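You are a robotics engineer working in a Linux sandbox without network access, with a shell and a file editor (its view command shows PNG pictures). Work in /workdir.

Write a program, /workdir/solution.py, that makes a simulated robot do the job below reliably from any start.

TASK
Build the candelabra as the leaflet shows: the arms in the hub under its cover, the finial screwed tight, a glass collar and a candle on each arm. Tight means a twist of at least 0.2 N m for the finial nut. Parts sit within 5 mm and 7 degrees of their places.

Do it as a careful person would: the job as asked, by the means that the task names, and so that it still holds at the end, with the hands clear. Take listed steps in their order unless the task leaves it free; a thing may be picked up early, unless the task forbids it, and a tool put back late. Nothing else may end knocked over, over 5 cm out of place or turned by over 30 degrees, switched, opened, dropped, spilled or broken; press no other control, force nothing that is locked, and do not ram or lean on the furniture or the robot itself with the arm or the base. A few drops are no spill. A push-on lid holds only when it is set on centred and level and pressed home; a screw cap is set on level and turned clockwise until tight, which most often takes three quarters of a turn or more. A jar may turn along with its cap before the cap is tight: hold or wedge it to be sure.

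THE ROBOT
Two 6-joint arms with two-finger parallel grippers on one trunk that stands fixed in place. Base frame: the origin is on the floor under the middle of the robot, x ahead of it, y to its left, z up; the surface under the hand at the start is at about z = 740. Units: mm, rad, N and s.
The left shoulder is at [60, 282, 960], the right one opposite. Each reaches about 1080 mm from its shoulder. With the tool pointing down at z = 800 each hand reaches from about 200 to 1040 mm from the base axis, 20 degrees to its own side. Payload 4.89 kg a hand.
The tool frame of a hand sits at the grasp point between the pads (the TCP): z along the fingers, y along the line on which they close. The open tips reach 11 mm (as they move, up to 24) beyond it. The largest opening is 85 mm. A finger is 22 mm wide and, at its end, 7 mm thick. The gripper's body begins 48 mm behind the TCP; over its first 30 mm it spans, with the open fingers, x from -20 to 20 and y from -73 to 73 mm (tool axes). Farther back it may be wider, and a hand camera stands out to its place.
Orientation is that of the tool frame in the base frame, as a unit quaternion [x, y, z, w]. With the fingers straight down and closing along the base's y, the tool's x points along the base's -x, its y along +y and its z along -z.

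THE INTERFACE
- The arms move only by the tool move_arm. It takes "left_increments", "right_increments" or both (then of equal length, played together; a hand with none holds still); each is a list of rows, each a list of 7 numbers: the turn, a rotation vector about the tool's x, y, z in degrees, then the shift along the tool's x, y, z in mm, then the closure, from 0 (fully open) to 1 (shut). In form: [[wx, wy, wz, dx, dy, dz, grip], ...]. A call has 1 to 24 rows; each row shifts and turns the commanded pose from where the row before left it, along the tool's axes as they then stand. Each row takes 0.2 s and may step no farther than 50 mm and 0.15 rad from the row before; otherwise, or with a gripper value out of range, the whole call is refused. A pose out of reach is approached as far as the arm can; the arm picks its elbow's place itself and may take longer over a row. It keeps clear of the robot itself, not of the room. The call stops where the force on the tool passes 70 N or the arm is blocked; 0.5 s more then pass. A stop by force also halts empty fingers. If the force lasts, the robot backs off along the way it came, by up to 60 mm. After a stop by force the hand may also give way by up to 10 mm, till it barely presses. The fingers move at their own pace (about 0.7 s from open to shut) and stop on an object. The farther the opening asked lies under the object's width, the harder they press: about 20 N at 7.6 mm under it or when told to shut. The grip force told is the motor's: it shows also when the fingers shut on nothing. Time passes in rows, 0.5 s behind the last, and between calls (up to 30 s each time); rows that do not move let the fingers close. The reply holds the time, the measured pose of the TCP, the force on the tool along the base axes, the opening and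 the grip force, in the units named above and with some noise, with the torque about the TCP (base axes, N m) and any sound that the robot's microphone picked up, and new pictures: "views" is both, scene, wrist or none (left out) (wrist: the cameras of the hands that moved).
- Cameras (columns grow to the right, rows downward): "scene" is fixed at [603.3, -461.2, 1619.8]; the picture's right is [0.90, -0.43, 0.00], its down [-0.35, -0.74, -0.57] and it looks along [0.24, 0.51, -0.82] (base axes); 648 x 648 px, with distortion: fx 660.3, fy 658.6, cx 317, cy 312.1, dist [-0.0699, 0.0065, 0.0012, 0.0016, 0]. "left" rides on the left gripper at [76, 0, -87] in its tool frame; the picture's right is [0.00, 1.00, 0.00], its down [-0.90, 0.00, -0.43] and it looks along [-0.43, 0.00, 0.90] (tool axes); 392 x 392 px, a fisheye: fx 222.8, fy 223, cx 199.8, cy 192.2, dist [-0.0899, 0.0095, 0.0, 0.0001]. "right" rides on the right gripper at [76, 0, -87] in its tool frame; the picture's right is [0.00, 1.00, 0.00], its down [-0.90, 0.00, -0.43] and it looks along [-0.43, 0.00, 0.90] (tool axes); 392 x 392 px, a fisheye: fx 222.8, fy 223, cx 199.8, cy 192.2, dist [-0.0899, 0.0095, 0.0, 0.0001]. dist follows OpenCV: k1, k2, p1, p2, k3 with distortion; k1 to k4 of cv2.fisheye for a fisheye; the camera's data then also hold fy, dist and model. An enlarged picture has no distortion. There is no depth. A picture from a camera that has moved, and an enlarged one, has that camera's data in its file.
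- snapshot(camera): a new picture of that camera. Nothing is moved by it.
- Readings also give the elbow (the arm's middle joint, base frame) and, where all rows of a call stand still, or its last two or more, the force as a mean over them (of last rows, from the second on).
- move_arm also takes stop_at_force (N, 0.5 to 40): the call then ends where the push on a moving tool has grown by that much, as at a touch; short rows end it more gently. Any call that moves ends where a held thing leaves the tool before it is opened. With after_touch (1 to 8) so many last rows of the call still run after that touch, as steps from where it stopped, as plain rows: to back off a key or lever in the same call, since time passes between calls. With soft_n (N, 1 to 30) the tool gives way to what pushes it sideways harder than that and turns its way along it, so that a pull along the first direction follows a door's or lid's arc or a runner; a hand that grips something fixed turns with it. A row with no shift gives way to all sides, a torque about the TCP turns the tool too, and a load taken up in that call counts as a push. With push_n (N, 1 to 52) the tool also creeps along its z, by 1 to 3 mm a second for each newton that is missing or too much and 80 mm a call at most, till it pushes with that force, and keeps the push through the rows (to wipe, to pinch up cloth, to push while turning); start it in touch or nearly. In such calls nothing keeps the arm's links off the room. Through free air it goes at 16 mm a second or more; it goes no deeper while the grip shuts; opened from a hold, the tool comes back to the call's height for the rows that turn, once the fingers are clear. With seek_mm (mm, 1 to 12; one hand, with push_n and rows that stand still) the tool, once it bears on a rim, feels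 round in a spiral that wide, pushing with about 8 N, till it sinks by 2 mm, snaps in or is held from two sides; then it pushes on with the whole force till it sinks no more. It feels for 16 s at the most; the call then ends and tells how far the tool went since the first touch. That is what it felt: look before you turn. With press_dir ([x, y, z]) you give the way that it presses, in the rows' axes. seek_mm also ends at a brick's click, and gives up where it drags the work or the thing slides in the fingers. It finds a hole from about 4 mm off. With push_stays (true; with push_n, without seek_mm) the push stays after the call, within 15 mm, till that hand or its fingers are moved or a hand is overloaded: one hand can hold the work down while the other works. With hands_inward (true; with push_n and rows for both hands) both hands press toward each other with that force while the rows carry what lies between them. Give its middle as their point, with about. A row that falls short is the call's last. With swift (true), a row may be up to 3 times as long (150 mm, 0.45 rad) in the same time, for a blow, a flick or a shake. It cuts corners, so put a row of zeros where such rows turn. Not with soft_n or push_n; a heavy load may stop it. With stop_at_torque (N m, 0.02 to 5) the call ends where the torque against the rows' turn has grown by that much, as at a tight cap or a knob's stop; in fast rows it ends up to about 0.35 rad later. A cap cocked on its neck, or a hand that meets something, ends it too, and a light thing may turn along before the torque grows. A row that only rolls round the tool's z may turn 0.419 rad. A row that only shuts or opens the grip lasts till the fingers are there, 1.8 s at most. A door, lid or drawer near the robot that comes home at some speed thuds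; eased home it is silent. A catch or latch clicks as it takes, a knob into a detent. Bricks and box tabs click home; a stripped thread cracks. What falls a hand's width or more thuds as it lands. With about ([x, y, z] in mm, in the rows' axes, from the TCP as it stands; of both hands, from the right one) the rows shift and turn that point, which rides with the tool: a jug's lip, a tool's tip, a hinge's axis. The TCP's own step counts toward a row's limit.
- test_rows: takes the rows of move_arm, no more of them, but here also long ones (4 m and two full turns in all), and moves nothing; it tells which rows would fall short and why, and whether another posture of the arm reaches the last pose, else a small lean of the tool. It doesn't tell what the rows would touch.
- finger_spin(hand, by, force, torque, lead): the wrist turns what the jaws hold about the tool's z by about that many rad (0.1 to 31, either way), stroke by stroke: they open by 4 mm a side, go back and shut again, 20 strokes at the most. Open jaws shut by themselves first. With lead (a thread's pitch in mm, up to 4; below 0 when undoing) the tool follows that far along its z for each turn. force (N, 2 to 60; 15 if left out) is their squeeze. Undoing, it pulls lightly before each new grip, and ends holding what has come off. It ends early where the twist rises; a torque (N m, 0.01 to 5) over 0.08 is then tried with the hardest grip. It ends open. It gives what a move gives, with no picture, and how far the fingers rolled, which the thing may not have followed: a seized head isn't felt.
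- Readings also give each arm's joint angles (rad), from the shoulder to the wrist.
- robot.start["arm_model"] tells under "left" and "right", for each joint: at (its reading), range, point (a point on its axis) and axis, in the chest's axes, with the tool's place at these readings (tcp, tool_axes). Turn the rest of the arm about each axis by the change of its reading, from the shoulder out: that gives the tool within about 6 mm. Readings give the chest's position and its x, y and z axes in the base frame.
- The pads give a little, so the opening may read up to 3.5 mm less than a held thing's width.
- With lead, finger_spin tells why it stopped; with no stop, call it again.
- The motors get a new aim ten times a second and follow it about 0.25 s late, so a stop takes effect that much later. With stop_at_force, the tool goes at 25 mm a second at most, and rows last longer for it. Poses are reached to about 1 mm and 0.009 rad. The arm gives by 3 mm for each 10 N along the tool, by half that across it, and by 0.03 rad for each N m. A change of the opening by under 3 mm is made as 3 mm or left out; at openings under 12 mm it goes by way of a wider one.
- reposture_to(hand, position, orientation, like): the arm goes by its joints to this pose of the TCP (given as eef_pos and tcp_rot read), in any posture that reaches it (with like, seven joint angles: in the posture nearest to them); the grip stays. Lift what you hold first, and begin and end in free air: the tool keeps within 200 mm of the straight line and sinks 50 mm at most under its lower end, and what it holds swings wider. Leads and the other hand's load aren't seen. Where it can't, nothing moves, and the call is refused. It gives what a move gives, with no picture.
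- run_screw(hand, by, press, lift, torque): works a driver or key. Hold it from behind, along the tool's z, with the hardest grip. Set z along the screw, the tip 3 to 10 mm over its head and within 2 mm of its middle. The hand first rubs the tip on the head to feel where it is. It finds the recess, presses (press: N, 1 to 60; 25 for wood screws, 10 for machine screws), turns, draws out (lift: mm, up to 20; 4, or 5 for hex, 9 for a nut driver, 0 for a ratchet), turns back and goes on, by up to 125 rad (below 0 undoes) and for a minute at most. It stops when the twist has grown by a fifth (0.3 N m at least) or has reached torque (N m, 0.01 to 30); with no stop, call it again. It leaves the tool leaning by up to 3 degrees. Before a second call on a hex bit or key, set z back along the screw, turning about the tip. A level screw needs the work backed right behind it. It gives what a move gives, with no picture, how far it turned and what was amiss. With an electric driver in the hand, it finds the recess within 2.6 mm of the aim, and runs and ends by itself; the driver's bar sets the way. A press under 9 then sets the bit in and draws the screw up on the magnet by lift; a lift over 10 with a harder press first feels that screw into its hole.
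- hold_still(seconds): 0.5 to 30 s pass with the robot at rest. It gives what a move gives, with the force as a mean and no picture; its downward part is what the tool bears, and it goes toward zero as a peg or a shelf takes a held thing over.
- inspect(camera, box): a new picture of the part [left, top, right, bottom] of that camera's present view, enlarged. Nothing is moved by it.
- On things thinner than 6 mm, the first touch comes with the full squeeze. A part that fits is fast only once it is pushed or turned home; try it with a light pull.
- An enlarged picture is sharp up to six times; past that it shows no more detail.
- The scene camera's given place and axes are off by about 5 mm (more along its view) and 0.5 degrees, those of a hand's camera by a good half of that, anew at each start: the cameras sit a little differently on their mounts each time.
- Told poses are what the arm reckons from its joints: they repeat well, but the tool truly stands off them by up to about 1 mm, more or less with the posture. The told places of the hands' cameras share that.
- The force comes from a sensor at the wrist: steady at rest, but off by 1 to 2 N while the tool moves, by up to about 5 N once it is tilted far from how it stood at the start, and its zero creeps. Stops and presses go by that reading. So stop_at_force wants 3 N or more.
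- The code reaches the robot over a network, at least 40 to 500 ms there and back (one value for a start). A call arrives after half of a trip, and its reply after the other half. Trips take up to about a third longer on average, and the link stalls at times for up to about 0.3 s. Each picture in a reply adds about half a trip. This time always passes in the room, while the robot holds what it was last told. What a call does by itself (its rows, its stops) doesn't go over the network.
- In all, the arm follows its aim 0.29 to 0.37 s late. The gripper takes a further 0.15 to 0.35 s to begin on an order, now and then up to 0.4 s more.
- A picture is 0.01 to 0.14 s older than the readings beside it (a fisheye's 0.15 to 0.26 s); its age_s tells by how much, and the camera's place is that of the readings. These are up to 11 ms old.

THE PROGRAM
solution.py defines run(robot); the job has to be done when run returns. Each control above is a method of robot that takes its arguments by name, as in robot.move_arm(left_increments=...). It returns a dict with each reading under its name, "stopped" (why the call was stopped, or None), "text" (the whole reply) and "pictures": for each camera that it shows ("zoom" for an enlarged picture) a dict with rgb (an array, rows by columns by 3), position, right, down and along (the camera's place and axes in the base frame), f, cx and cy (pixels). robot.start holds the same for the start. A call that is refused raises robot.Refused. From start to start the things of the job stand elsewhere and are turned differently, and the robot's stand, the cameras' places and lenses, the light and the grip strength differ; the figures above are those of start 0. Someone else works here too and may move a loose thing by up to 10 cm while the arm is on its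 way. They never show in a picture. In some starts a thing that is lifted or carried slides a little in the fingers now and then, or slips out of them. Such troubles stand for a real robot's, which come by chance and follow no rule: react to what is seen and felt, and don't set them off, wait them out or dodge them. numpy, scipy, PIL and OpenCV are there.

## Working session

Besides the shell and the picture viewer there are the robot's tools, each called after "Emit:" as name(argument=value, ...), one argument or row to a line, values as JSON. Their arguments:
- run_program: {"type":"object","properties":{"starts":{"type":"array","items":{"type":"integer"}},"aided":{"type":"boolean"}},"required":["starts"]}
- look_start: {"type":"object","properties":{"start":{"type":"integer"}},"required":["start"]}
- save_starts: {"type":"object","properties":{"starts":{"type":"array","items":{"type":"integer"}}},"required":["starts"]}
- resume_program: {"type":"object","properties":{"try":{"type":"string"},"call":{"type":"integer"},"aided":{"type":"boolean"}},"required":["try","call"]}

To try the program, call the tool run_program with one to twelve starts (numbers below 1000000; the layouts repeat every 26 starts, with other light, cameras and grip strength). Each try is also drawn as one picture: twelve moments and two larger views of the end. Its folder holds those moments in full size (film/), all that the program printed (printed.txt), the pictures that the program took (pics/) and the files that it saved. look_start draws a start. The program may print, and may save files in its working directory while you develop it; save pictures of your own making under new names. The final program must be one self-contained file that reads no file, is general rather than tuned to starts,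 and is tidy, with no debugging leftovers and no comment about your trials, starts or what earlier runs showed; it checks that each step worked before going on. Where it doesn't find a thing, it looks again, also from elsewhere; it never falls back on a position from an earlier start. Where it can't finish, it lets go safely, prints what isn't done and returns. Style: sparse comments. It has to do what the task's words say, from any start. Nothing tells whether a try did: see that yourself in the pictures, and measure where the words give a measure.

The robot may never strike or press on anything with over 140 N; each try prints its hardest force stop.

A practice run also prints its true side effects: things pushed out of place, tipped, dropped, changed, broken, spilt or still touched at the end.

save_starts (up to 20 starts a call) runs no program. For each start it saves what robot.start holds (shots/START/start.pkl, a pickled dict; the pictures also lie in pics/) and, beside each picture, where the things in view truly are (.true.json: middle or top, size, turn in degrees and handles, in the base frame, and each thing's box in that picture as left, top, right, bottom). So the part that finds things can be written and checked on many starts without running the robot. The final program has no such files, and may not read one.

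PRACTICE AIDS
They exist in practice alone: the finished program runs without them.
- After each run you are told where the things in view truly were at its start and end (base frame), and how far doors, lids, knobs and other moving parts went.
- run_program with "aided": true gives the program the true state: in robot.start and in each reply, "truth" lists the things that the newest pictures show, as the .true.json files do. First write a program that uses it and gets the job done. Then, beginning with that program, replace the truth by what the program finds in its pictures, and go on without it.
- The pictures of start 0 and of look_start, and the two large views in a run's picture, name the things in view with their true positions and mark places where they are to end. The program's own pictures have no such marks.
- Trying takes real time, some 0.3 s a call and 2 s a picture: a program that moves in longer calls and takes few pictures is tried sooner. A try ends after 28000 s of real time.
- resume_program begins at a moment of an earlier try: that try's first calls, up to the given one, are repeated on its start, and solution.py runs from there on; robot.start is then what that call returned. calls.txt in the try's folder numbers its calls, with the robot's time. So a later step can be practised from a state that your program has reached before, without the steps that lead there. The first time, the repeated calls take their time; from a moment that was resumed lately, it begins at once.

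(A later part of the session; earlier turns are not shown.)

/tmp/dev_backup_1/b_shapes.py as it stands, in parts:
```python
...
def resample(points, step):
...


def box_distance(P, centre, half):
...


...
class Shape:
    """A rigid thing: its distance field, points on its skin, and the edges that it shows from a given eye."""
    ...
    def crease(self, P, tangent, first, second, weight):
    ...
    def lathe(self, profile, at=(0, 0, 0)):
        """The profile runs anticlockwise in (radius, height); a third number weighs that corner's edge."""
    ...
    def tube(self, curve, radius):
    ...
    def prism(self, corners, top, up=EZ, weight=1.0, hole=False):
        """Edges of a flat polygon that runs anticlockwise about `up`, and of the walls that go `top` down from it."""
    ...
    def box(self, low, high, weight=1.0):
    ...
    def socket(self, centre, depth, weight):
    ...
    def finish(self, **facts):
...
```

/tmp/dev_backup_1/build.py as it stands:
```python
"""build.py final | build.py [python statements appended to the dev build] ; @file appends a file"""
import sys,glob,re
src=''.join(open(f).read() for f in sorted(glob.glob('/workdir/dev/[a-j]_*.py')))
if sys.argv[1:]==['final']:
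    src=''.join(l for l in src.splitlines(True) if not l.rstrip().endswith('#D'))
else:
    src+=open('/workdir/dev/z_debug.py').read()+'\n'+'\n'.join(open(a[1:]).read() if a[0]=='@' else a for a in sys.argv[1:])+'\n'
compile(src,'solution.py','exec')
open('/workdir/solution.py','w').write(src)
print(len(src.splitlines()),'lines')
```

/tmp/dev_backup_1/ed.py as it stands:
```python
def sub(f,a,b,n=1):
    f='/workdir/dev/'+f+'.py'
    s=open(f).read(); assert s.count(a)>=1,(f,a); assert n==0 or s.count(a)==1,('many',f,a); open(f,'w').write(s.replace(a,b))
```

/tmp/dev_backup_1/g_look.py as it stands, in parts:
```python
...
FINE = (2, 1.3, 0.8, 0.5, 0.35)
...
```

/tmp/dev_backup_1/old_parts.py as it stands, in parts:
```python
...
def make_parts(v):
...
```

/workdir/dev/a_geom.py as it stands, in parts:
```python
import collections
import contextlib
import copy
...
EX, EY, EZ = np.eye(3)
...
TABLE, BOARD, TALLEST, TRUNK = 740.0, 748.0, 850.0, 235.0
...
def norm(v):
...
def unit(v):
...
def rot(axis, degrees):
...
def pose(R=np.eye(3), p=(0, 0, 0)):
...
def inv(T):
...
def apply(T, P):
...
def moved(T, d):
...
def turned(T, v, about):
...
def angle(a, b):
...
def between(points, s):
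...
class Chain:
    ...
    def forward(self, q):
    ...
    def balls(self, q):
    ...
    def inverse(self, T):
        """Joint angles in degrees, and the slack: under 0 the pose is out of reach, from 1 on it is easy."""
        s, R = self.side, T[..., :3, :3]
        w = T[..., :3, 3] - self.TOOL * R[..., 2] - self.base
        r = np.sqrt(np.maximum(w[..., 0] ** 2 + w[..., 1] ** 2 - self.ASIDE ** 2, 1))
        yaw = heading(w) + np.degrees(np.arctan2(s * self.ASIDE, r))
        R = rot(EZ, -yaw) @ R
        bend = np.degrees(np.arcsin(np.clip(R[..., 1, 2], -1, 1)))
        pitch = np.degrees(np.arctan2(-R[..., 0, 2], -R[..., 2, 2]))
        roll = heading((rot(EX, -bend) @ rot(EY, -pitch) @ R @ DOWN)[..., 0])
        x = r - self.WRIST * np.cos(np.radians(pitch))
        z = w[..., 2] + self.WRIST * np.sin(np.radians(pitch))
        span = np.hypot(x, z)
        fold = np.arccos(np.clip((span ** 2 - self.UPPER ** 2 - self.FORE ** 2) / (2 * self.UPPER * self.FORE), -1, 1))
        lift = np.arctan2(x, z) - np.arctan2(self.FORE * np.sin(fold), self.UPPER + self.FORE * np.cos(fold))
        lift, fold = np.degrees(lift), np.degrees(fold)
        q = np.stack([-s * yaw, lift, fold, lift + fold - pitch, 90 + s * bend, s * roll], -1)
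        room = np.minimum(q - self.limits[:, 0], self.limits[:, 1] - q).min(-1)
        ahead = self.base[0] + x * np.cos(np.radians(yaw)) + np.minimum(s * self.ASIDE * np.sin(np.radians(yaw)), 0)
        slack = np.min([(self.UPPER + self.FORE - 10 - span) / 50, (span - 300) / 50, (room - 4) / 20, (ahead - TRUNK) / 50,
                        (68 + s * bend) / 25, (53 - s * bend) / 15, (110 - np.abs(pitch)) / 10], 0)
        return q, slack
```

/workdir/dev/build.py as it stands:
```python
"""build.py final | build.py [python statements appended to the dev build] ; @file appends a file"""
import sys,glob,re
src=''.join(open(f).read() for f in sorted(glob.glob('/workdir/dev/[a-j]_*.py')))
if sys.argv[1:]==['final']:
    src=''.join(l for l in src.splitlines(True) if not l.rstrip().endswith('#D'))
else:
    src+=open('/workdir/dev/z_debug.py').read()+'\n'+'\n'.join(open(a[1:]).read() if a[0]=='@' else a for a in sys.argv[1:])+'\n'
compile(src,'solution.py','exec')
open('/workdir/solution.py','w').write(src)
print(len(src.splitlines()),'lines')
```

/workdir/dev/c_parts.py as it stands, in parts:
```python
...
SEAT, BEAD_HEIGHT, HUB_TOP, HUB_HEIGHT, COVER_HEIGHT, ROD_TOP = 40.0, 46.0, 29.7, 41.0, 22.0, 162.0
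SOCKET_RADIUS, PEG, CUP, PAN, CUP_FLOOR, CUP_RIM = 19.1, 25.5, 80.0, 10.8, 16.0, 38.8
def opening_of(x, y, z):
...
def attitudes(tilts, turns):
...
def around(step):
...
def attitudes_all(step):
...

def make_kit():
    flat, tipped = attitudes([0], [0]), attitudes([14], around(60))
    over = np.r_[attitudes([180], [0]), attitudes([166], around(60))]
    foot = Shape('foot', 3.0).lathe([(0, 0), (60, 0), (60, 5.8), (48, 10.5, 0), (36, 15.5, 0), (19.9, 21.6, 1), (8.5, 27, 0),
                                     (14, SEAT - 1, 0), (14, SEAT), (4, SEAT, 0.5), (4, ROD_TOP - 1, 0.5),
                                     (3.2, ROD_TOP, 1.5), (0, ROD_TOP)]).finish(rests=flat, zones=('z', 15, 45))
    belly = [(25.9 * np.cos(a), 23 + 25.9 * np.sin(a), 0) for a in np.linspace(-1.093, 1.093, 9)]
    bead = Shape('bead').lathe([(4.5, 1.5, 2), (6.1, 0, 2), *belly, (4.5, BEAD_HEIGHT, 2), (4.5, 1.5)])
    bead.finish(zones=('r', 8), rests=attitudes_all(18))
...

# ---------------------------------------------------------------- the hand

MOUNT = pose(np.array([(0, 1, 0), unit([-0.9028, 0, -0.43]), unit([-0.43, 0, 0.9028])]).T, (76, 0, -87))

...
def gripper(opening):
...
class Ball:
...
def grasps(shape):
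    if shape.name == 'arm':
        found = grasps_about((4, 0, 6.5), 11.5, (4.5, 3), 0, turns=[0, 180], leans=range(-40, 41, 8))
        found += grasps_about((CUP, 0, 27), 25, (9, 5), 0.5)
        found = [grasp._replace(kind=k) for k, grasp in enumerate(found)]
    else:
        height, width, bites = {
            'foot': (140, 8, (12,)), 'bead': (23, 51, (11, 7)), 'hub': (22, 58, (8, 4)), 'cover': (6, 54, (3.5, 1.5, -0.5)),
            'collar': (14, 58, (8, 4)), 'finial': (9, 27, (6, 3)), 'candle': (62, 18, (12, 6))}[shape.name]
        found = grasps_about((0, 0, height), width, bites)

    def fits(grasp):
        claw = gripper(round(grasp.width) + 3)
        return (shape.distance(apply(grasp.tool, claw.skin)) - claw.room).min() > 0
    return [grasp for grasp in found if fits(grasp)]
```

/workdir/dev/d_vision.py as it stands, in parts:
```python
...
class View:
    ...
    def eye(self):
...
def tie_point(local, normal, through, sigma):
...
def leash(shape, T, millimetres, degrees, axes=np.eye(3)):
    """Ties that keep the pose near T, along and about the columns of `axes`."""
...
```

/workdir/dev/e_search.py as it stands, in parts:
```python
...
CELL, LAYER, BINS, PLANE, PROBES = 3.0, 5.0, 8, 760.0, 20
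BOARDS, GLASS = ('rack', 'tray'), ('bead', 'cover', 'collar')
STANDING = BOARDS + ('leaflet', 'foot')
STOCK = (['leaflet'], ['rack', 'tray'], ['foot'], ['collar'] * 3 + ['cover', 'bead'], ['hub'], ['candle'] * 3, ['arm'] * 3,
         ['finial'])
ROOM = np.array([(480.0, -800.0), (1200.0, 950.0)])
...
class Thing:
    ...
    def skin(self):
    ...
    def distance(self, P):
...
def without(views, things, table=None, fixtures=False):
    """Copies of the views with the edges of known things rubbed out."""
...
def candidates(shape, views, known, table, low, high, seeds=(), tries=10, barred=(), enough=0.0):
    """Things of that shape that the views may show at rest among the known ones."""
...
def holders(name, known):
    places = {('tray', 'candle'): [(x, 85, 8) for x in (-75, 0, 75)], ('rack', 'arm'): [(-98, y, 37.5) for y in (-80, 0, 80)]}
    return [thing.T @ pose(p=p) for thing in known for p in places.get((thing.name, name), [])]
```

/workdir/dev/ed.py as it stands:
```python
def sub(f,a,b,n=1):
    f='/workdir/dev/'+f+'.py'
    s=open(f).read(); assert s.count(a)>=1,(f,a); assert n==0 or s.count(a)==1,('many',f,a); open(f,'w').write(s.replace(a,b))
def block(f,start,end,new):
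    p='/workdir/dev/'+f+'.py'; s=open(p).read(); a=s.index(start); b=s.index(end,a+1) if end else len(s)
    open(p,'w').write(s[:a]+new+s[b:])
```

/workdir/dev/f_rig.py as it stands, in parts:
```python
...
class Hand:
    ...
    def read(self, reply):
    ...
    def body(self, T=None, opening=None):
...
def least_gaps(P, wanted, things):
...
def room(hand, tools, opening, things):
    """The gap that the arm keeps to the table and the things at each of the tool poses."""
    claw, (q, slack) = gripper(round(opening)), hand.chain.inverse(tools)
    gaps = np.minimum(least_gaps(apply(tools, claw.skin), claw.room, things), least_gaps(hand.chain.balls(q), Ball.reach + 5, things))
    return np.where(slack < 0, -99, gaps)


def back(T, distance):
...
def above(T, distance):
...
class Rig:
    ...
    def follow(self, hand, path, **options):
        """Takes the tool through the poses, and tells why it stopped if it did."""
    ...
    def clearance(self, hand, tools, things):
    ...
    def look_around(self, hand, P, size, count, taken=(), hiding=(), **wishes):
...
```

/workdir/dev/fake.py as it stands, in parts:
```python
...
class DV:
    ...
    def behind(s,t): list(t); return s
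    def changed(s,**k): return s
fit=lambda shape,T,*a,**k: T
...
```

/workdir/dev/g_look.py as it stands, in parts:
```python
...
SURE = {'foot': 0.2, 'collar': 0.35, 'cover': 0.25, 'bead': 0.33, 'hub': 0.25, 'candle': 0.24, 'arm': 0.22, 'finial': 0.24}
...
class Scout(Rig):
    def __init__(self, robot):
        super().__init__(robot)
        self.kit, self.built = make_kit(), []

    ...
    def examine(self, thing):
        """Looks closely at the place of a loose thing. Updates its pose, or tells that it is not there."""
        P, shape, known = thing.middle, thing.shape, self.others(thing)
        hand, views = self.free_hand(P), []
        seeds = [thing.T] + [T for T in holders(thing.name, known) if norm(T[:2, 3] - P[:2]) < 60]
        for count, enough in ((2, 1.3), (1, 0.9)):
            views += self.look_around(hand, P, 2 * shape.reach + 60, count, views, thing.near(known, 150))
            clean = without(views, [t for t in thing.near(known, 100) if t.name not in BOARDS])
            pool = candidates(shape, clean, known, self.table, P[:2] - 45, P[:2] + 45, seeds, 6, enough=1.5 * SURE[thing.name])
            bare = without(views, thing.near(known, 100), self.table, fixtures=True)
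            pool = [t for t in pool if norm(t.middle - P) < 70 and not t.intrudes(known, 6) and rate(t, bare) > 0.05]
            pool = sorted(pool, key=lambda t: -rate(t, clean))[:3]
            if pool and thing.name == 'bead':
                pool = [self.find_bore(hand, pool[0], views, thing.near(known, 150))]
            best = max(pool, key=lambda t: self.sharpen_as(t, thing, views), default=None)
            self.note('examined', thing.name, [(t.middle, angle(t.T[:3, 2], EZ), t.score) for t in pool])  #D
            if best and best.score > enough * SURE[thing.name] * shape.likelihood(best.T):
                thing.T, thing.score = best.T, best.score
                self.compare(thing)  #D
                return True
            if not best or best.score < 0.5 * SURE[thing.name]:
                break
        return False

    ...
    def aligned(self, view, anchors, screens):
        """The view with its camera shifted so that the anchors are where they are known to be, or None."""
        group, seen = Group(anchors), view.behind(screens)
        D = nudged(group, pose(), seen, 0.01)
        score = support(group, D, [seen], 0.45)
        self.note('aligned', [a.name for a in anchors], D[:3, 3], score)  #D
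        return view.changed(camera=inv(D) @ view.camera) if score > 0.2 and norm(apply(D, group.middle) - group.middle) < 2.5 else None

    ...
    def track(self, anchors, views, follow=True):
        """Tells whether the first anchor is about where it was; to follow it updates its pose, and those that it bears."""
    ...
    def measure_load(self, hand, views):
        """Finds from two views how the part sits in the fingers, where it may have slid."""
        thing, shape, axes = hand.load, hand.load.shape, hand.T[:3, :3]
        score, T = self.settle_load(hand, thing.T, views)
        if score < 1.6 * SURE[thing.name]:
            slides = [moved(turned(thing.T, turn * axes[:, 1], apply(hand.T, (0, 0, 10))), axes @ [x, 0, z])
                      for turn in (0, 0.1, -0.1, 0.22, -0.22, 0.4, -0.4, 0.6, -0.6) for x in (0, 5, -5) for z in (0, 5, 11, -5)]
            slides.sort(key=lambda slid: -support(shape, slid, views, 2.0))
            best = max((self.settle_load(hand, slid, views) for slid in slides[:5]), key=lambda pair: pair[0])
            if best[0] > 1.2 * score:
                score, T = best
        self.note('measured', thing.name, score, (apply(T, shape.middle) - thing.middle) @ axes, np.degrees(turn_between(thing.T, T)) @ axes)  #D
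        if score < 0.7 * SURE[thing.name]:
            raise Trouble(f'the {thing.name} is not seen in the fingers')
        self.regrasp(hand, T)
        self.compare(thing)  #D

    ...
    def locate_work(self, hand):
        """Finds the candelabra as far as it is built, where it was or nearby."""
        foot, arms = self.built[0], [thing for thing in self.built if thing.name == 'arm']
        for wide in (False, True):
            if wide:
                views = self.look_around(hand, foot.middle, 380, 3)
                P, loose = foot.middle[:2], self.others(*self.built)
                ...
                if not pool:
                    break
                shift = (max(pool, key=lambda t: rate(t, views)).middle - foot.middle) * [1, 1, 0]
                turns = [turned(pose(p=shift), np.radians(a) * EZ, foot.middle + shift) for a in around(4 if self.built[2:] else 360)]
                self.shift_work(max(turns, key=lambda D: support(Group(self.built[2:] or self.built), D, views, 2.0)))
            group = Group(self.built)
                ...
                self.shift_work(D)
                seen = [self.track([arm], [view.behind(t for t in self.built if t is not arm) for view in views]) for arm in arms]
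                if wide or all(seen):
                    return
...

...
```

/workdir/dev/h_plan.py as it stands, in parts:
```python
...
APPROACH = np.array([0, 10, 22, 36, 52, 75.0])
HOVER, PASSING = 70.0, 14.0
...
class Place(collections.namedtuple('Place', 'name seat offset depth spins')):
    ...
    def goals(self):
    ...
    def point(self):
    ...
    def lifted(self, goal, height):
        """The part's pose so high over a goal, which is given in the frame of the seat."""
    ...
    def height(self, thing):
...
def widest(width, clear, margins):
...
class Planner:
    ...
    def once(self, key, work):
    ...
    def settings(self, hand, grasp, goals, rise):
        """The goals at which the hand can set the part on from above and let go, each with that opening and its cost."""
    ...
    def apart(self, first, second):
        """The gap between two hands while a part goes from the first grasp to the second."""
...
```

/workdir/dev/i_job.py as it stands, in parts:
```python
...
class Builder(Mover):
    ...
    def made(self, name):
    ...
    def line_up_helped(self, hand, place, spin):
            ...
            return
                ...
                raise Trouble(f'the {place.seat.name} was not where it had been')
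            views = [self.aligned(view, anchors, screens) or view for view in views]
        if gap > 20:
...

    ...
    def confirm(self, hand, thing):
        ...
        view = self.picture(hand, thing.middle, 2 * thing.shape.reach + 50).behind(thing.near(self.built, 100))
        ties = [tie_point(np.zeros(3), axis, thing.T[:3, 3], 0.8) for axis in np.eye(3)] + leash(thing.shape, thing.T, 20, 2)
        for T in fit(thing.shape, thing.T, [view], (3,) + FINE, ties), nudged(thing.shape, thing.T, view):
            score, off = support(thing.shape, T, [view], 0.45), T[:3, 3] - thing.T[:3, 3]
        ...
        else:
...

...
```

```bash
cd /workdir && rm -rf /tmp/dev_bak && cp -r dev /tmp/dev_bak && cat > /tmp/fix.py <<'EOF'
import glob,collections
F={}
def L(f,n,text,span=1): F.setdefault(f,[]).append((n,span,text.strip('\n')))
L('a',129,'''        """Tool poses through the stops, `pace` of a longest row apart. The joints go straight, or else the point."""''')
L('a',132,'''            if point is None:
                return tools
            return moved(tools, between(apply(self.forward(stops)[0], point), s) - apply(tools, point))''')
L('a',159,'''        slack = np.min([(self.UPPER + self.FORE - 10 - span) / 50, (span - 300) / 50, (room - 4) / 20,
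                        (ahead - TRUNK) / 50, (68 + s * bend) / 25, (53 - s * bend) / 15,
                        (110 - np.abs(pitch)) / 10], 0)''',2)
L('b',167,'''                marks = (np.arange(PROBES) + 0.3 + 0.2 * k) / PROBES * share.sum()
                picks.append(np.searchsorted(np.cumsum(share), marks))''')
L('c',101,'''        seam = resample([(half, y + side * 1.3, tip - length), (half, y + side * 1.3, tip - corner)], 1.5)
        shape.crease(seam, EZ, EX, EX, 1.0)''')
L('c',103,'''        centre = (0, y + side * 3.2, tip - length / 2 - 1)
        shape.solids.append(functools.partial(box_distance, centre=centre, half=(half, 3.2, length / 2 - 1)))''')
L('c',119,'''            frame = pose(np.c_[side, np.cross(along, side), along], (a + b) / 2)
            boxes.append((frame, (wide / 2, thick / 2, norm(b - a) / 2), room))''')
L('c',198,'''            'foot': (140, 8, (12,)), 'bead': (23, 51, (11, 7)), 'hub': (22, 58, (8, 4)),
            'cover': (6, 54, (3.5, 1.5, -0.5)), 'collar': (14, 58, (8, 4)), 'finial': (9, 27, (6, 3)),
            'candle': (62, 18, (12, 6))}[shape.name]''',2)
L('d',174,'''    axes = np.c_[np.cross(across, ray), across, ray]
    return fit(shape, T, [view], (3,) + FINE, leash(shape, T, (3, 3, 0.05), degrees, axes))''')
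L('e',8,'''STOCK = (['leaflet'], ['rack', 'tray'], ['foot'], ['collar'] * 3 + ['cover', 'bead'], ['hub'], ['candle'] * 3,
         ['arm'] * 3, ['finial'])''',2)
L('e',26,'''        image = cv2.GaussianBlur(view.image, (0, 0), blur)
        image = cv2.remap(image, uv, None, cv2.INTER_LINEAR, borderMode=cv2.BORDER_REPLICATE)''')
L('e',105,'''        middle, reach = self.middle, self.shape.reach + gap
        return [o for o in others if o is not self and norm(o.middle - middle) < o.shape.reach + reach]''')
L('e',204,'''            start = turned(start, chance.normal(0, 0.09, 3), apply(start, shape.middle))
            yield moved(start, chance.normal((0, 0, 1.5), 2.5))''')
L('e',231,'''        over_table = (skin[:, 0] > front + 8) & (skin[:, 1] < table[1, 1] - 8)
        if TABLE - 9 < skin[over_table, 2].min(initial=np.inf) < TABLE + 35:''')
L('e',249,'''            if dark.max() > 0.05:
                found += [pose(flip, bead.middle - flip @ shape.middle) for flip in best @ rot(EX, [0, 180])]''')
L('e',255,'''    """How plainly the most direct view shows the end of the bore (chamfered on the underside), and its slant."""''')
L('e',264,'''    places = {('tray', 'candle'): [(x, 85, 8) for x in (-75, 0, 75)],
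              ('rack', 'arm'): [(-98, y, 37.5) for y in (-80, 0, 80)]}''')
L('f',41,'''        cost = 3 * np.maximum(1 - slack, 0) ** 2 + (angle(tools[..., :3, 2], -EZ) / 40) ** 2
        return np.where(slack < margin, np.inf, cost)''')
L('f',59,'''    gaps = np.minimum(least_gaps(apply(tools, claw.skin), claw.room, things),
                      least_gaps(hand.chain.balls(q), Ball.reach + 5, things))''')
L('f',141,'''        """The stops of ways to the goal: none, then ever higher, then nearer the shoulder, then to all sides."""''')
L('f',154,'''        """Tool poses of a clear way to the goal, or None; if it can, high over the things and not off the table."""''')
L('f',172,'''                wanted = np.minimum((gaps + 0.12 * bool(care) * norm(away)).min(1), 15)
                if (self.clearance(hand, tools, things) >= wanted).all():''')
L('f',210,'''        starts = [pose(p=shift * MOUNT[:3, 2]) for shift in (0, 6, -6)]
        fits = [fit(pads, start, views, (3, *FINE, 0.25, 0.25), rounds=3) for start in starts]''')
L('f',214,'''        """Brings the camera to where it sees the point well: from the given side, or a side not yet taken."""''')
L('g',6,'''SURE = {'collar': 0.35, 'cover': 0.25, 'bead': 0.33, 'hub': 0.25, 'candle': 0.24, 'arm': 0.22, 'finial': 0.24,
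        'foot': 0.2}''')
L('g',59,'''                    seeds, tries = holders(name, known), 3 if name in STANDING else 10
                    pool += candidates(self.kit[name], views, known, self.table, low, high, seeds, tries, barred)''',2)
L('g',65,'''                housed = thing.name == 'candle' and any(norm((T - thing.T)[:3, 3]) < 8 for T in holders('candle', known))'''.replace("housed = thing.name == 'candle' and any(norm((T - thing.T)[:3, 3]) < 8 for T in holders('candle', known))","cups = holders('candle', known) if thing.name == 'candle' else []\n                housed = any(norm(cup[:3, 3] - thing.T[:3, 3]) < 8 for cup in cups)"))
L('g',95,'''            pool = candidates(shape, clean, known, self.table, P[:2] - 45, P[:2] + 45, seeds, 6,
                              enough=1.5 * SURE[thing.name])''')
L('g',130,'''            P = apply(goals[0], shape.middle)
            views += self.look_around(hand, P, 2 * shape.reach + 70, count, views, self.built)''')
L('g',161,'''        if score > 0.2 and norm(apply(D, group.middle) - group.middle) < 2.5:
            return view.changed(camera=inv(D) @ view.camera)
        return view''')
L('g',167,'''        """Tells whether the first anchor is about where it was; `follow` updates it and the parts that it bears."""''')
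L('g',169,'''        tilt = 0.6 if seat.name == 'arm' and len(views) > 1 else 0.1
        turns = {'foot': 0.02, 'hub': (tilt, tilt, 4), 'arm': (tilt, tilt, 2)}[seat.name]''')
L('g',204,'''                      for turn in (0, 0.1, -0.1, 0.22, -0.22, 0.4, -0.4, 0.6, -0.6)
                      for x in (0, 5, -5) for z in (0, 5, 11, -5)]''')
L('g',225,'''                clean = without(views, loose, self.table)
                pool = candidates(foot.shape, clean, loose, self.table, P - 150, P + 150, tries=4)''')
L('g',229,'''                turns = [turned(pose(p=shift), np.radians(a) * EZ, foot.middle + shift)
                         for a in around(4 if self.built[2:] else 360)]''')
L('g',239,'''                seen = [self.track([arm], [view.behind(t for t in self.built if t is not arm) for view in views])
                        for arm in arms]''')
L('h',56,'''        return widest(width, lambda w: room(hand, back(tool, APPROACH), w, things).min() >= self.gap, margins)''')
L('h',59,'''        """The goals at which the hand can set the part on from above and let go, with that opening and a cost."""''')
L('h',67,'''            way_down = above(tools[k], np.linspace(0, rise, 7))
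            if opening and room(hand, way_down, grasp.width, self.things).min() >= self.gap:''')
L('h',76,'''        settings = self.settings(hand, grasp, self.place.goals, self.place.depth + HOVER)
        return self.once((hand.name, grasp.kind), lambda: next(settings, None))''')
L('h',81,'''        gaps = np.min([t.distance(P + h * EZ) - 25 * (t.name not in BOARDS) for t in self.things for h in (0, 100)], 0)
        farthest = np.max([norm(P - hand.chain.base) for hand in self.scout.hands], 0)
        order = np.argsort(norm(P - self.thing.middle) / 200 + np.maximum(90 - gaps, 0) / 25 + farthest / 80)
        return list(P[order][gaps[order] > self.thing.shape.reach + 5][:10] - 6 * EZ)''',3)
L('h',91,'''        spots = self.once('spots', self.spots)
        return next((setting for spot in spots for setting in self.settings(hand, grasp, moved(goals, spot), 25)), None)''')
L('h',111,'''            spare = gripper(round(still.width)).distance(skin[near]) - np.tile(claw.room, (3, 1))[near]
            gaps.append(spare.min(initial=25))''')
L('h',138,'''            if all(room(hand, tools, 85, things).min() >= 24
                   for hand, tools, things in ((giver, gives, self.things), (taker, takes, self.things + limbs))):''')
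L('h',166,'''                gap, way_in = room(hand, tools[k, None], grasp.width + 4, self.things)[0], back(tools[k], APPROACH)
                opening = gap >= self.gap and widest(
                    grasp.width, lambda w: room(hand, way_in, w, things).min() >= self.gap, (26, 18, 11))''',0)
L('i',92,'''        way_in = back(thing.T @ grasp.tool, APPROACH)
        if self.clearance(taker, way_in, giver.body(giver.T, giver.grasp.width)).min() < -1:''')
L('i',189,'''        places = [place for place in places if all(norm(place.point - t.T[:3, 3]) > 15 for t in self.made(name))]''')
L('i',218,'''        """Takes up such a part and returns the hand; or None, if one was in its place or had to be freed first."""''')
L('i',338,'''        """Slides the held part down, feeling for the hole if it meets the rim. Tells whether it reached its seat."""''')
L('i',341,'''        slow = np.arange(-5, 5, 1.0)
        marks = np.unique(np.r_[-7, -6, slow, np.arange(5, place.depth - 5, 4.0), slow + place.depth])[::-1]''')
L('i',343,'''            path = place.lifted(spin, marks[marks < place.height(thing)]) @ hand.grasp.tool
            self.follow(hand, path, stop_at_force=force)''')
L('i',362,'''        ties = [tie_point(np.zeros(3), axis, thing.T[:3, 3], 0.8) for axis in np.eye(3)]
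        ties += leash(thing.shape, thing.T, 20, 2)''')
for f,items in F.items():
    p=glob.glob(f'/workdir/dev/{f}_*.py')[0]; S=open(p).read().split('\n')
    for n,span,text in sorted(items,reverse=True):
        if span==0: S[n-2:n+1]=text.split('\n')
        else: S[n-1:n-1+span]=text.split('\n')
    open(p,'w').write('\n'.join(S))
EOF
python3 /tmp/fix.py && python3 - <<'E'
import sys; sys.path.insert(0,'/workdir/dev')
from ed import *
sub('g_look',"so that the anchors are where they are known to be, or None.","so that the anchors are where they are known to be.")
sub('i_job',"self.aligned(view, anchors, screens) or view for","self.aligned(view, anchors, screens) for")
block('c_parts','def make_kit():','\n\n# ---------------------------------------------------------------- the hand','''def make_parts():
    flat, tipped = attitudes([0], [0]), attitudes([14], around(60))
    over = np.r_[attitudes([180], [0]), attitudes([166], around(60))]
    any_way = np.r_[flat, tipped, over, attitudes([35, 90, 145], around(20))]

    foot = Shape('foot', 3.0).lathe([
        (0, 0), (60, 0), (60, 5.8), (48, 10.5, 0), (36, 15.5, 0), (19.9, 21.6, 1), (8.5, 27, 0), (14, SEAT - 1, 0),
        (14, SEAT), (4, SEAT, 0.5), (4, ROD_TOP - 1, 0.5), (3.2, ROD_TOP, 1.5), (0, ROD_TOP)])
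    foot.finish(zones=('z', 15, 45), rests=flat)

    belly = [(25.9 * np.cos(a), 23 + 25.9 * np.sin(a), 0) for a in np.linspace(-1.093, 1.093, 9)]
    bead = Shape('bead').lathe([(4.5, 1.5, 2), (6.1, 0, 2), *belly, (4.5, BEAD_HEIGHT, 2), (4.5, 1.5)])
    bead.finish(zones=('r', 8), rests=attitudes_all(18))

    hub = Shape('hub').lathe([(4.5, 1.5), (6.1, 0), (27.5, 0, 0.5), (29, 1.5, 0.5), (29, HUB_TOP), (10, HUB_TOP, 0.5),
                              (10, HUB_HEIGHT), (4.5, HUB_HEIGHT), (4.5, 1.5)])
    for turn in around(120):
        hub.prism(opening_of(SOCKET_RADIUS, 0, HUB_TOP) @ rot(EZ, turn).T, 0, weight=2.0, hole=True)
    spun = (np.r_[flat, tipped][:, None] @ rot(EZ, np.arange(0, 120, 15))).reshape(-1, 3, 3)
    hub.finish(zones=('r', 11, 26), usual=(0, 28),
               rests=np.r_[spun, attitudes([90], around(15)), attitudes([158], around(30)), over])

    knots = [(9, 5), (18, 4.85), (28, 0.5), (38, -10.2), (50, -19), (64, -21), (73, -17), (81, 0)]
    arm = Shape('arm').box((-5, -4, -PEG), (5, 4, 0)).box((-5, -5.75, 0), (10.4, 5.75, 10.45))
    arm.tube(CubicSpline(np.arange(8), knots)(np.linspace(0, 7, 80)), 3.85)
    arm.lathe([(0, -0.4), (4.5, -0.4, 0.5), (18, 7.75, 0.7), (18, PAN), (12.5, PAN, 0.5), (12.5, CUP_RIM),
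               (10.9, CUP_RIM), (9.6, CUP_RIM - 1.2, 0.5), (9.6, CUP_FLOOR, 0.3), (0, CUP_FLOOR)], (CUP, 0, 0))
    lies = [(0, 2), (25, 0), (52, -5), (70, 0), (86, 5), (102, 7), (94, 18), (140, 0), (180, 0)]
    lies = [rot(EY, -pitch) @ rot(EX, roll) for tilt, pitch in lies for roll in {tilt, -tilt % 360}]
    arm.finish(zones=('x', 12, 61), usual=(0, 115), rests=(rot(EZ, around(6))[:, None] @ lies).reshape(-1, 3, 3))

    cover = Shape('cover').lathe([
        (4.6, 1.5), (6.2, 0), (27, 0), (27.3, 5), (26.2, 11), (22.3, 16.5, 0), (18.3, 20.5, 0), (11, COVER_HEIGHT, 0),
        (4.6, COVER_HEIGHT, 2), (4.6, 1.5)])
    cover.finish(zones=('r', 8), usual=(0, 28), rests=any_way)

    finial = Shape('finial', 1.5).lathe([
        (0, 12), (3.8, 12, 0.3), (3.8, 1), (5.4, 0), (10.8, 0, 0), (13.8, 2.25), (13.8, 15.4), (5.15, 21.3, 0.7),
        (8.05, 28.5), (1.6, 42), (0, 42)])
    finial.finish(zones=('z', 8, 20), usual=(55, 130), rests=np.r_[flat, tipped, attitudes([72, 90, 112], around(10))])

    collar = Shape('collar').lathe([(13.45, 1.5), (15, 0), (19, 0, 0), (24.4, 3, 0), (28.1, 8, 0), (29, 14, 0),
                                    (27.2, 20), (13.45, 20), (13.45, 1.5)])
    collar.finish(zones=('r', 16), usual=(0, 28), rests=any_way)

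    candle = Shape('candle').lathe([(0, 0), (8, 0), (9, 1), (9.3, 75.7), (7.1, 87.85, 0), (2.1, 94), (0, 94)])
    candle.finish(zones=('z', 40, 74), usual=(0, 10), rests=np.r_[flat, attitudes([70, 90, 108], around(6))])
    return [foot, bead, hub, arm, cover, finial, collar, candle]


def make_fixtures():
    headings = attitudes([0], np.arange(-120, -59, 2))
    rack = Shape('rack', 4.0).box((-120, -125, 0), (120, 125, 8))
    for y in (-80, 0, 80):
        rack.box((-47, y - 8, 8), (-31, y + 8, 13), 0.5)
        rack.box((-108.5, y - 9, 8), (-87.5, y + 9, 29), 0.5).socket((-98, y, 29), 19, 1.0)
    rack.lathe([(0, 8), (4, 8), (4, 18), (2.5, 19), (0, 19)], (76, -67, 0)).finish(zones=('z', 8.5), rests=headings)

    tray = Shape('tray', 4.0).box((-120, -125, 0), (120, 125, 8))
    for x in (-75, 0, 75):
        tray.lathe([(11, 8), (17.5, 8), (17.5, 24), (11, 24), (11, 8)], (x, 85, 0))
    tray.finish(zones=('z', 8.5), rests=headings)

    slope = unit([0, -260, 151])
    sheet = np.array([(-210, 0, 5), (210, 0, 5), (210, 151, 265), (-210, 151, 265)], float)
    leaflet = Shape('leaflet', 8.0).prism(sheet, 0, slope)
    leaflet.skins.append(np.linspace(resample(sheet[[0, 3]], 8), resample(sheet[[1, 2]], 8), 53).reshape(-1, 3))
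    leaflet.solids.append(lambda P: np.maximum(box_distance(P, (0, 96, 132), (210, 97, 133)), (P - sheet[0]) @ slope))
    leaflet.finish(zones=('x', -209, 209), rests=attitudes([0], np.arange(-106, -73, 1.0)))
    leaflet.reach += 30
    return [rack, tray, leaflet]
''')
sub('g_look',"        self.kit, self.built = make_kit(), []","        self.kit, self.built = {shape.name: shape for shape in make_parts() + make_fixtures()}, []")
sub('a_geom',"import collections\n",'''"""Builds the candelabra in the leaflet's order: bead, hub, arms, cover, finial, collars, candles.

The parts are found by fitting edge models of them to the hand cameras' pictures. Each is grasped, righted by way of
the table or the other hand if need be, lined up with its seat by eye, lowered by touch, and looked at again.
Lengths are in mm, and poses are 4 x 4 matrices in the base frame.
"""
import collections
''')
E
awk 'length>120 && !/#D$/ {print FILENAME":"FNR": "$0}' dev/[a-i]_*.py; grep -n "make_kit" dev/*.py | head; diff /tmp/dev_bak/h_plan.py dev/h_plan.py | tail -22; diff /tmp/dev_bak/g_look.py dev/g_look.py | head -40; cat dev/fakeall.sh
```

```text
<         return next((setting for spot in self.once('spots', self.spots) for setting in self.settings(hand, grasp, moved(goals, spot), 25)), None)
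---
>         spots = self.once('spots', self.spots)
>         return next((setting for spot in spots for setting in self.settings(hand, grasp, moved(goals, spot), 25)), None)
111c115,116
<             gaps.append(np.min(gripper(round(still.width)).distance(skin[near]) - np.tile(claw.room, (3, 1))[near], initial=25))
---
>             spare = gripper(round(still.width)).distance(skin[near]) - np.tile(claw.room, (3, 1))[near]
>             gaps.append(spare.min(initial=25))
138c143,144
<             if room(giver, gives, 85, self.things).min() >= 24 and room(taker, takes, 85, self.things + limbs).min() >= 24:
---
>             if all(room(hand, tools, 85, things).min() >= 24
>                    for hand, tools, things in ((giver, gives, self.things), (taker, takes, self.things + limbs))):
165c171
<                 gap = room(hand, tools[k, None], grasp.width + 4, self.things)[0]
---
>                 gap, way_in = room(hand, tools[k, None], grasp.width + 4, self.things)[0], back(tools[k], APPROACH)
167c173
<                     grasp.width, lambda w: room(hand, back(tools[k], APPROACH), w, things).min() >= self.gap, (26, 18, 11))
---
>                     grasp.width, lambda w: room(hand, way_in, w, things).min() >= self.gap, (26, 18, 11))
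6c6,7
< SURE = {'foot': 0.2, 'collar': 0.35, 'cover': 0.25, 'bead': 0.33, 'hub': 0.25, 'candle': 0.24, 'arm': 0.22, 'finial': 0.24}
---
> SURE = {'collar': 0.35, 'cover': 0.25, 'bead': 0.33, 'hub': 0.25, 'candle': 0.24, 'arm': 0.22, 'finial': 0.24,
>         'foot': 0.2}
13c14
<         self.kit, self.built = make_kit(), []
---
>         self.kit, self.built = {shape.name: shape for shape in make_parts() + make_fixtures()}, []
59,60c60,61
<                     tries = 3 if name in STANDING else 10
<                     pool += candidates(self.kit[name], views, known, self.table, low, high, holders(name, known), tries, barred)
---
>                     seeds, tries = holders(name, known), 3 if name in STANDING else 10
>                     pool += candidates(self.kit[name], views, known, self.table, low, high, seeds, tries, barred)
65c66,67
<                 housed = thing.name == 'candle' and any(norm(T[:3, 3] - thing.T[:3, 3]) < 8 for T in holders('candle', known))
---
>                 cups = holders('candle', known) if thing.name == 'candle' else []
>                 housed = any(norm(cup[:3, 3] - thing.T[:3, 3]) < 8 for cup in cups)
95c97,98
<             pool = candidates(shape, clean, known, self.table, P[:2] - 45, P[:2] + 45, seeds, 6, enough=1.5 * SURE[thing.name])
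---
>             pool = candidates(shape, clean, known, self.table, P[:2] - 45, P[:2] + 45, seeds, 6,
>                               enough=1.5 * SURE[thing.name])
130c133,134
<             views += self.look_around(hand, apply(goals[0], shape.middle), 2 * shape.reach + 70, count, views, self.built)
---
>             P = apply(goals[0], shape.middle)
>             views += self.look_around(hand, P, 2 * shape.reach + 70, count, views, self.built)
156c160
<         """The view with its camera shifted so that the anchors are where they are known to be, or None."""
---
>         """The view with its camera shifted so that the anchors are where they are known to be."""
161c165,167
<         return view.changed(camera=inv(D) @ view.camera) if score > 0.2 and norm(apply(D, group.middle) - group.middle) < 2.5 else None
---
>         if score > 0.2 and norm(apply(D, group.middle) - group.middle) < 2.5:
>             return view.changed(camera=inv(D) @ view.camera)
>         return view
cd /workdir; python3 dev/fake.py 0,1,2,3,4,5,6 > /tmp/f1.txt 2>&1 &  python3 dev/fake.py 7,8,9,10,11,12 > /tmp/f2.txt 2>&1; wait
cat /tmp/f1.txt /tmp/f2.txt | grep -v "^Trying" | sed 's/foot:. PUT_DOWN//; s/HAND_OVER/H/g; s/calls.*sim//; s/\(bead\|hub\|arm\|cover\|finial\|collar\|candle\)://g' | cut -c1-200 | tail -20
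```

```bash
cd /workdir && sh dev/fakeall.sh && python3 dev/build.py "MAX_TROUBLES=8"
```

```text
0 ok 14 14s  672  l l l l H l H r r H l r r r r r
1 ok 14 19s  702  l l l l l H r r H r r r l r r
2 ok 14 24s  723  l H l l l H l H r r H l r r r r r
3 ok 14 19s  697  l l l l H l H l r H l r r r r r
4 ok 14 19s  765  l l l H <arm1/2 x701 z989> l H l H r r H l r r r r r
5 ok 14 25s  774  l H l l H l H l H r r H <finial1/2 x669 z965> r r r r r r
6 ok 14 15s  659  l l l l l <arm1/2 x654 z958> l r H l r r r r l
7 ok 14 13s  630  l l l l l r r H r r r r r r
8 ok 14 35s  743  l l l l H l H r r H r r r r r r
9 ok 14 15s  654  l l l l l H <arm2/2 x611 z948> r r H r r r r r r
10 ok 14 20s  665  l l l l l H r r H r r r r r r
11 ok 14 17s  655  l l l l l r r H l r r r r r
12 ok 14 17s  716  l l l l H l H r r H r r r r r r
2288 lines
```

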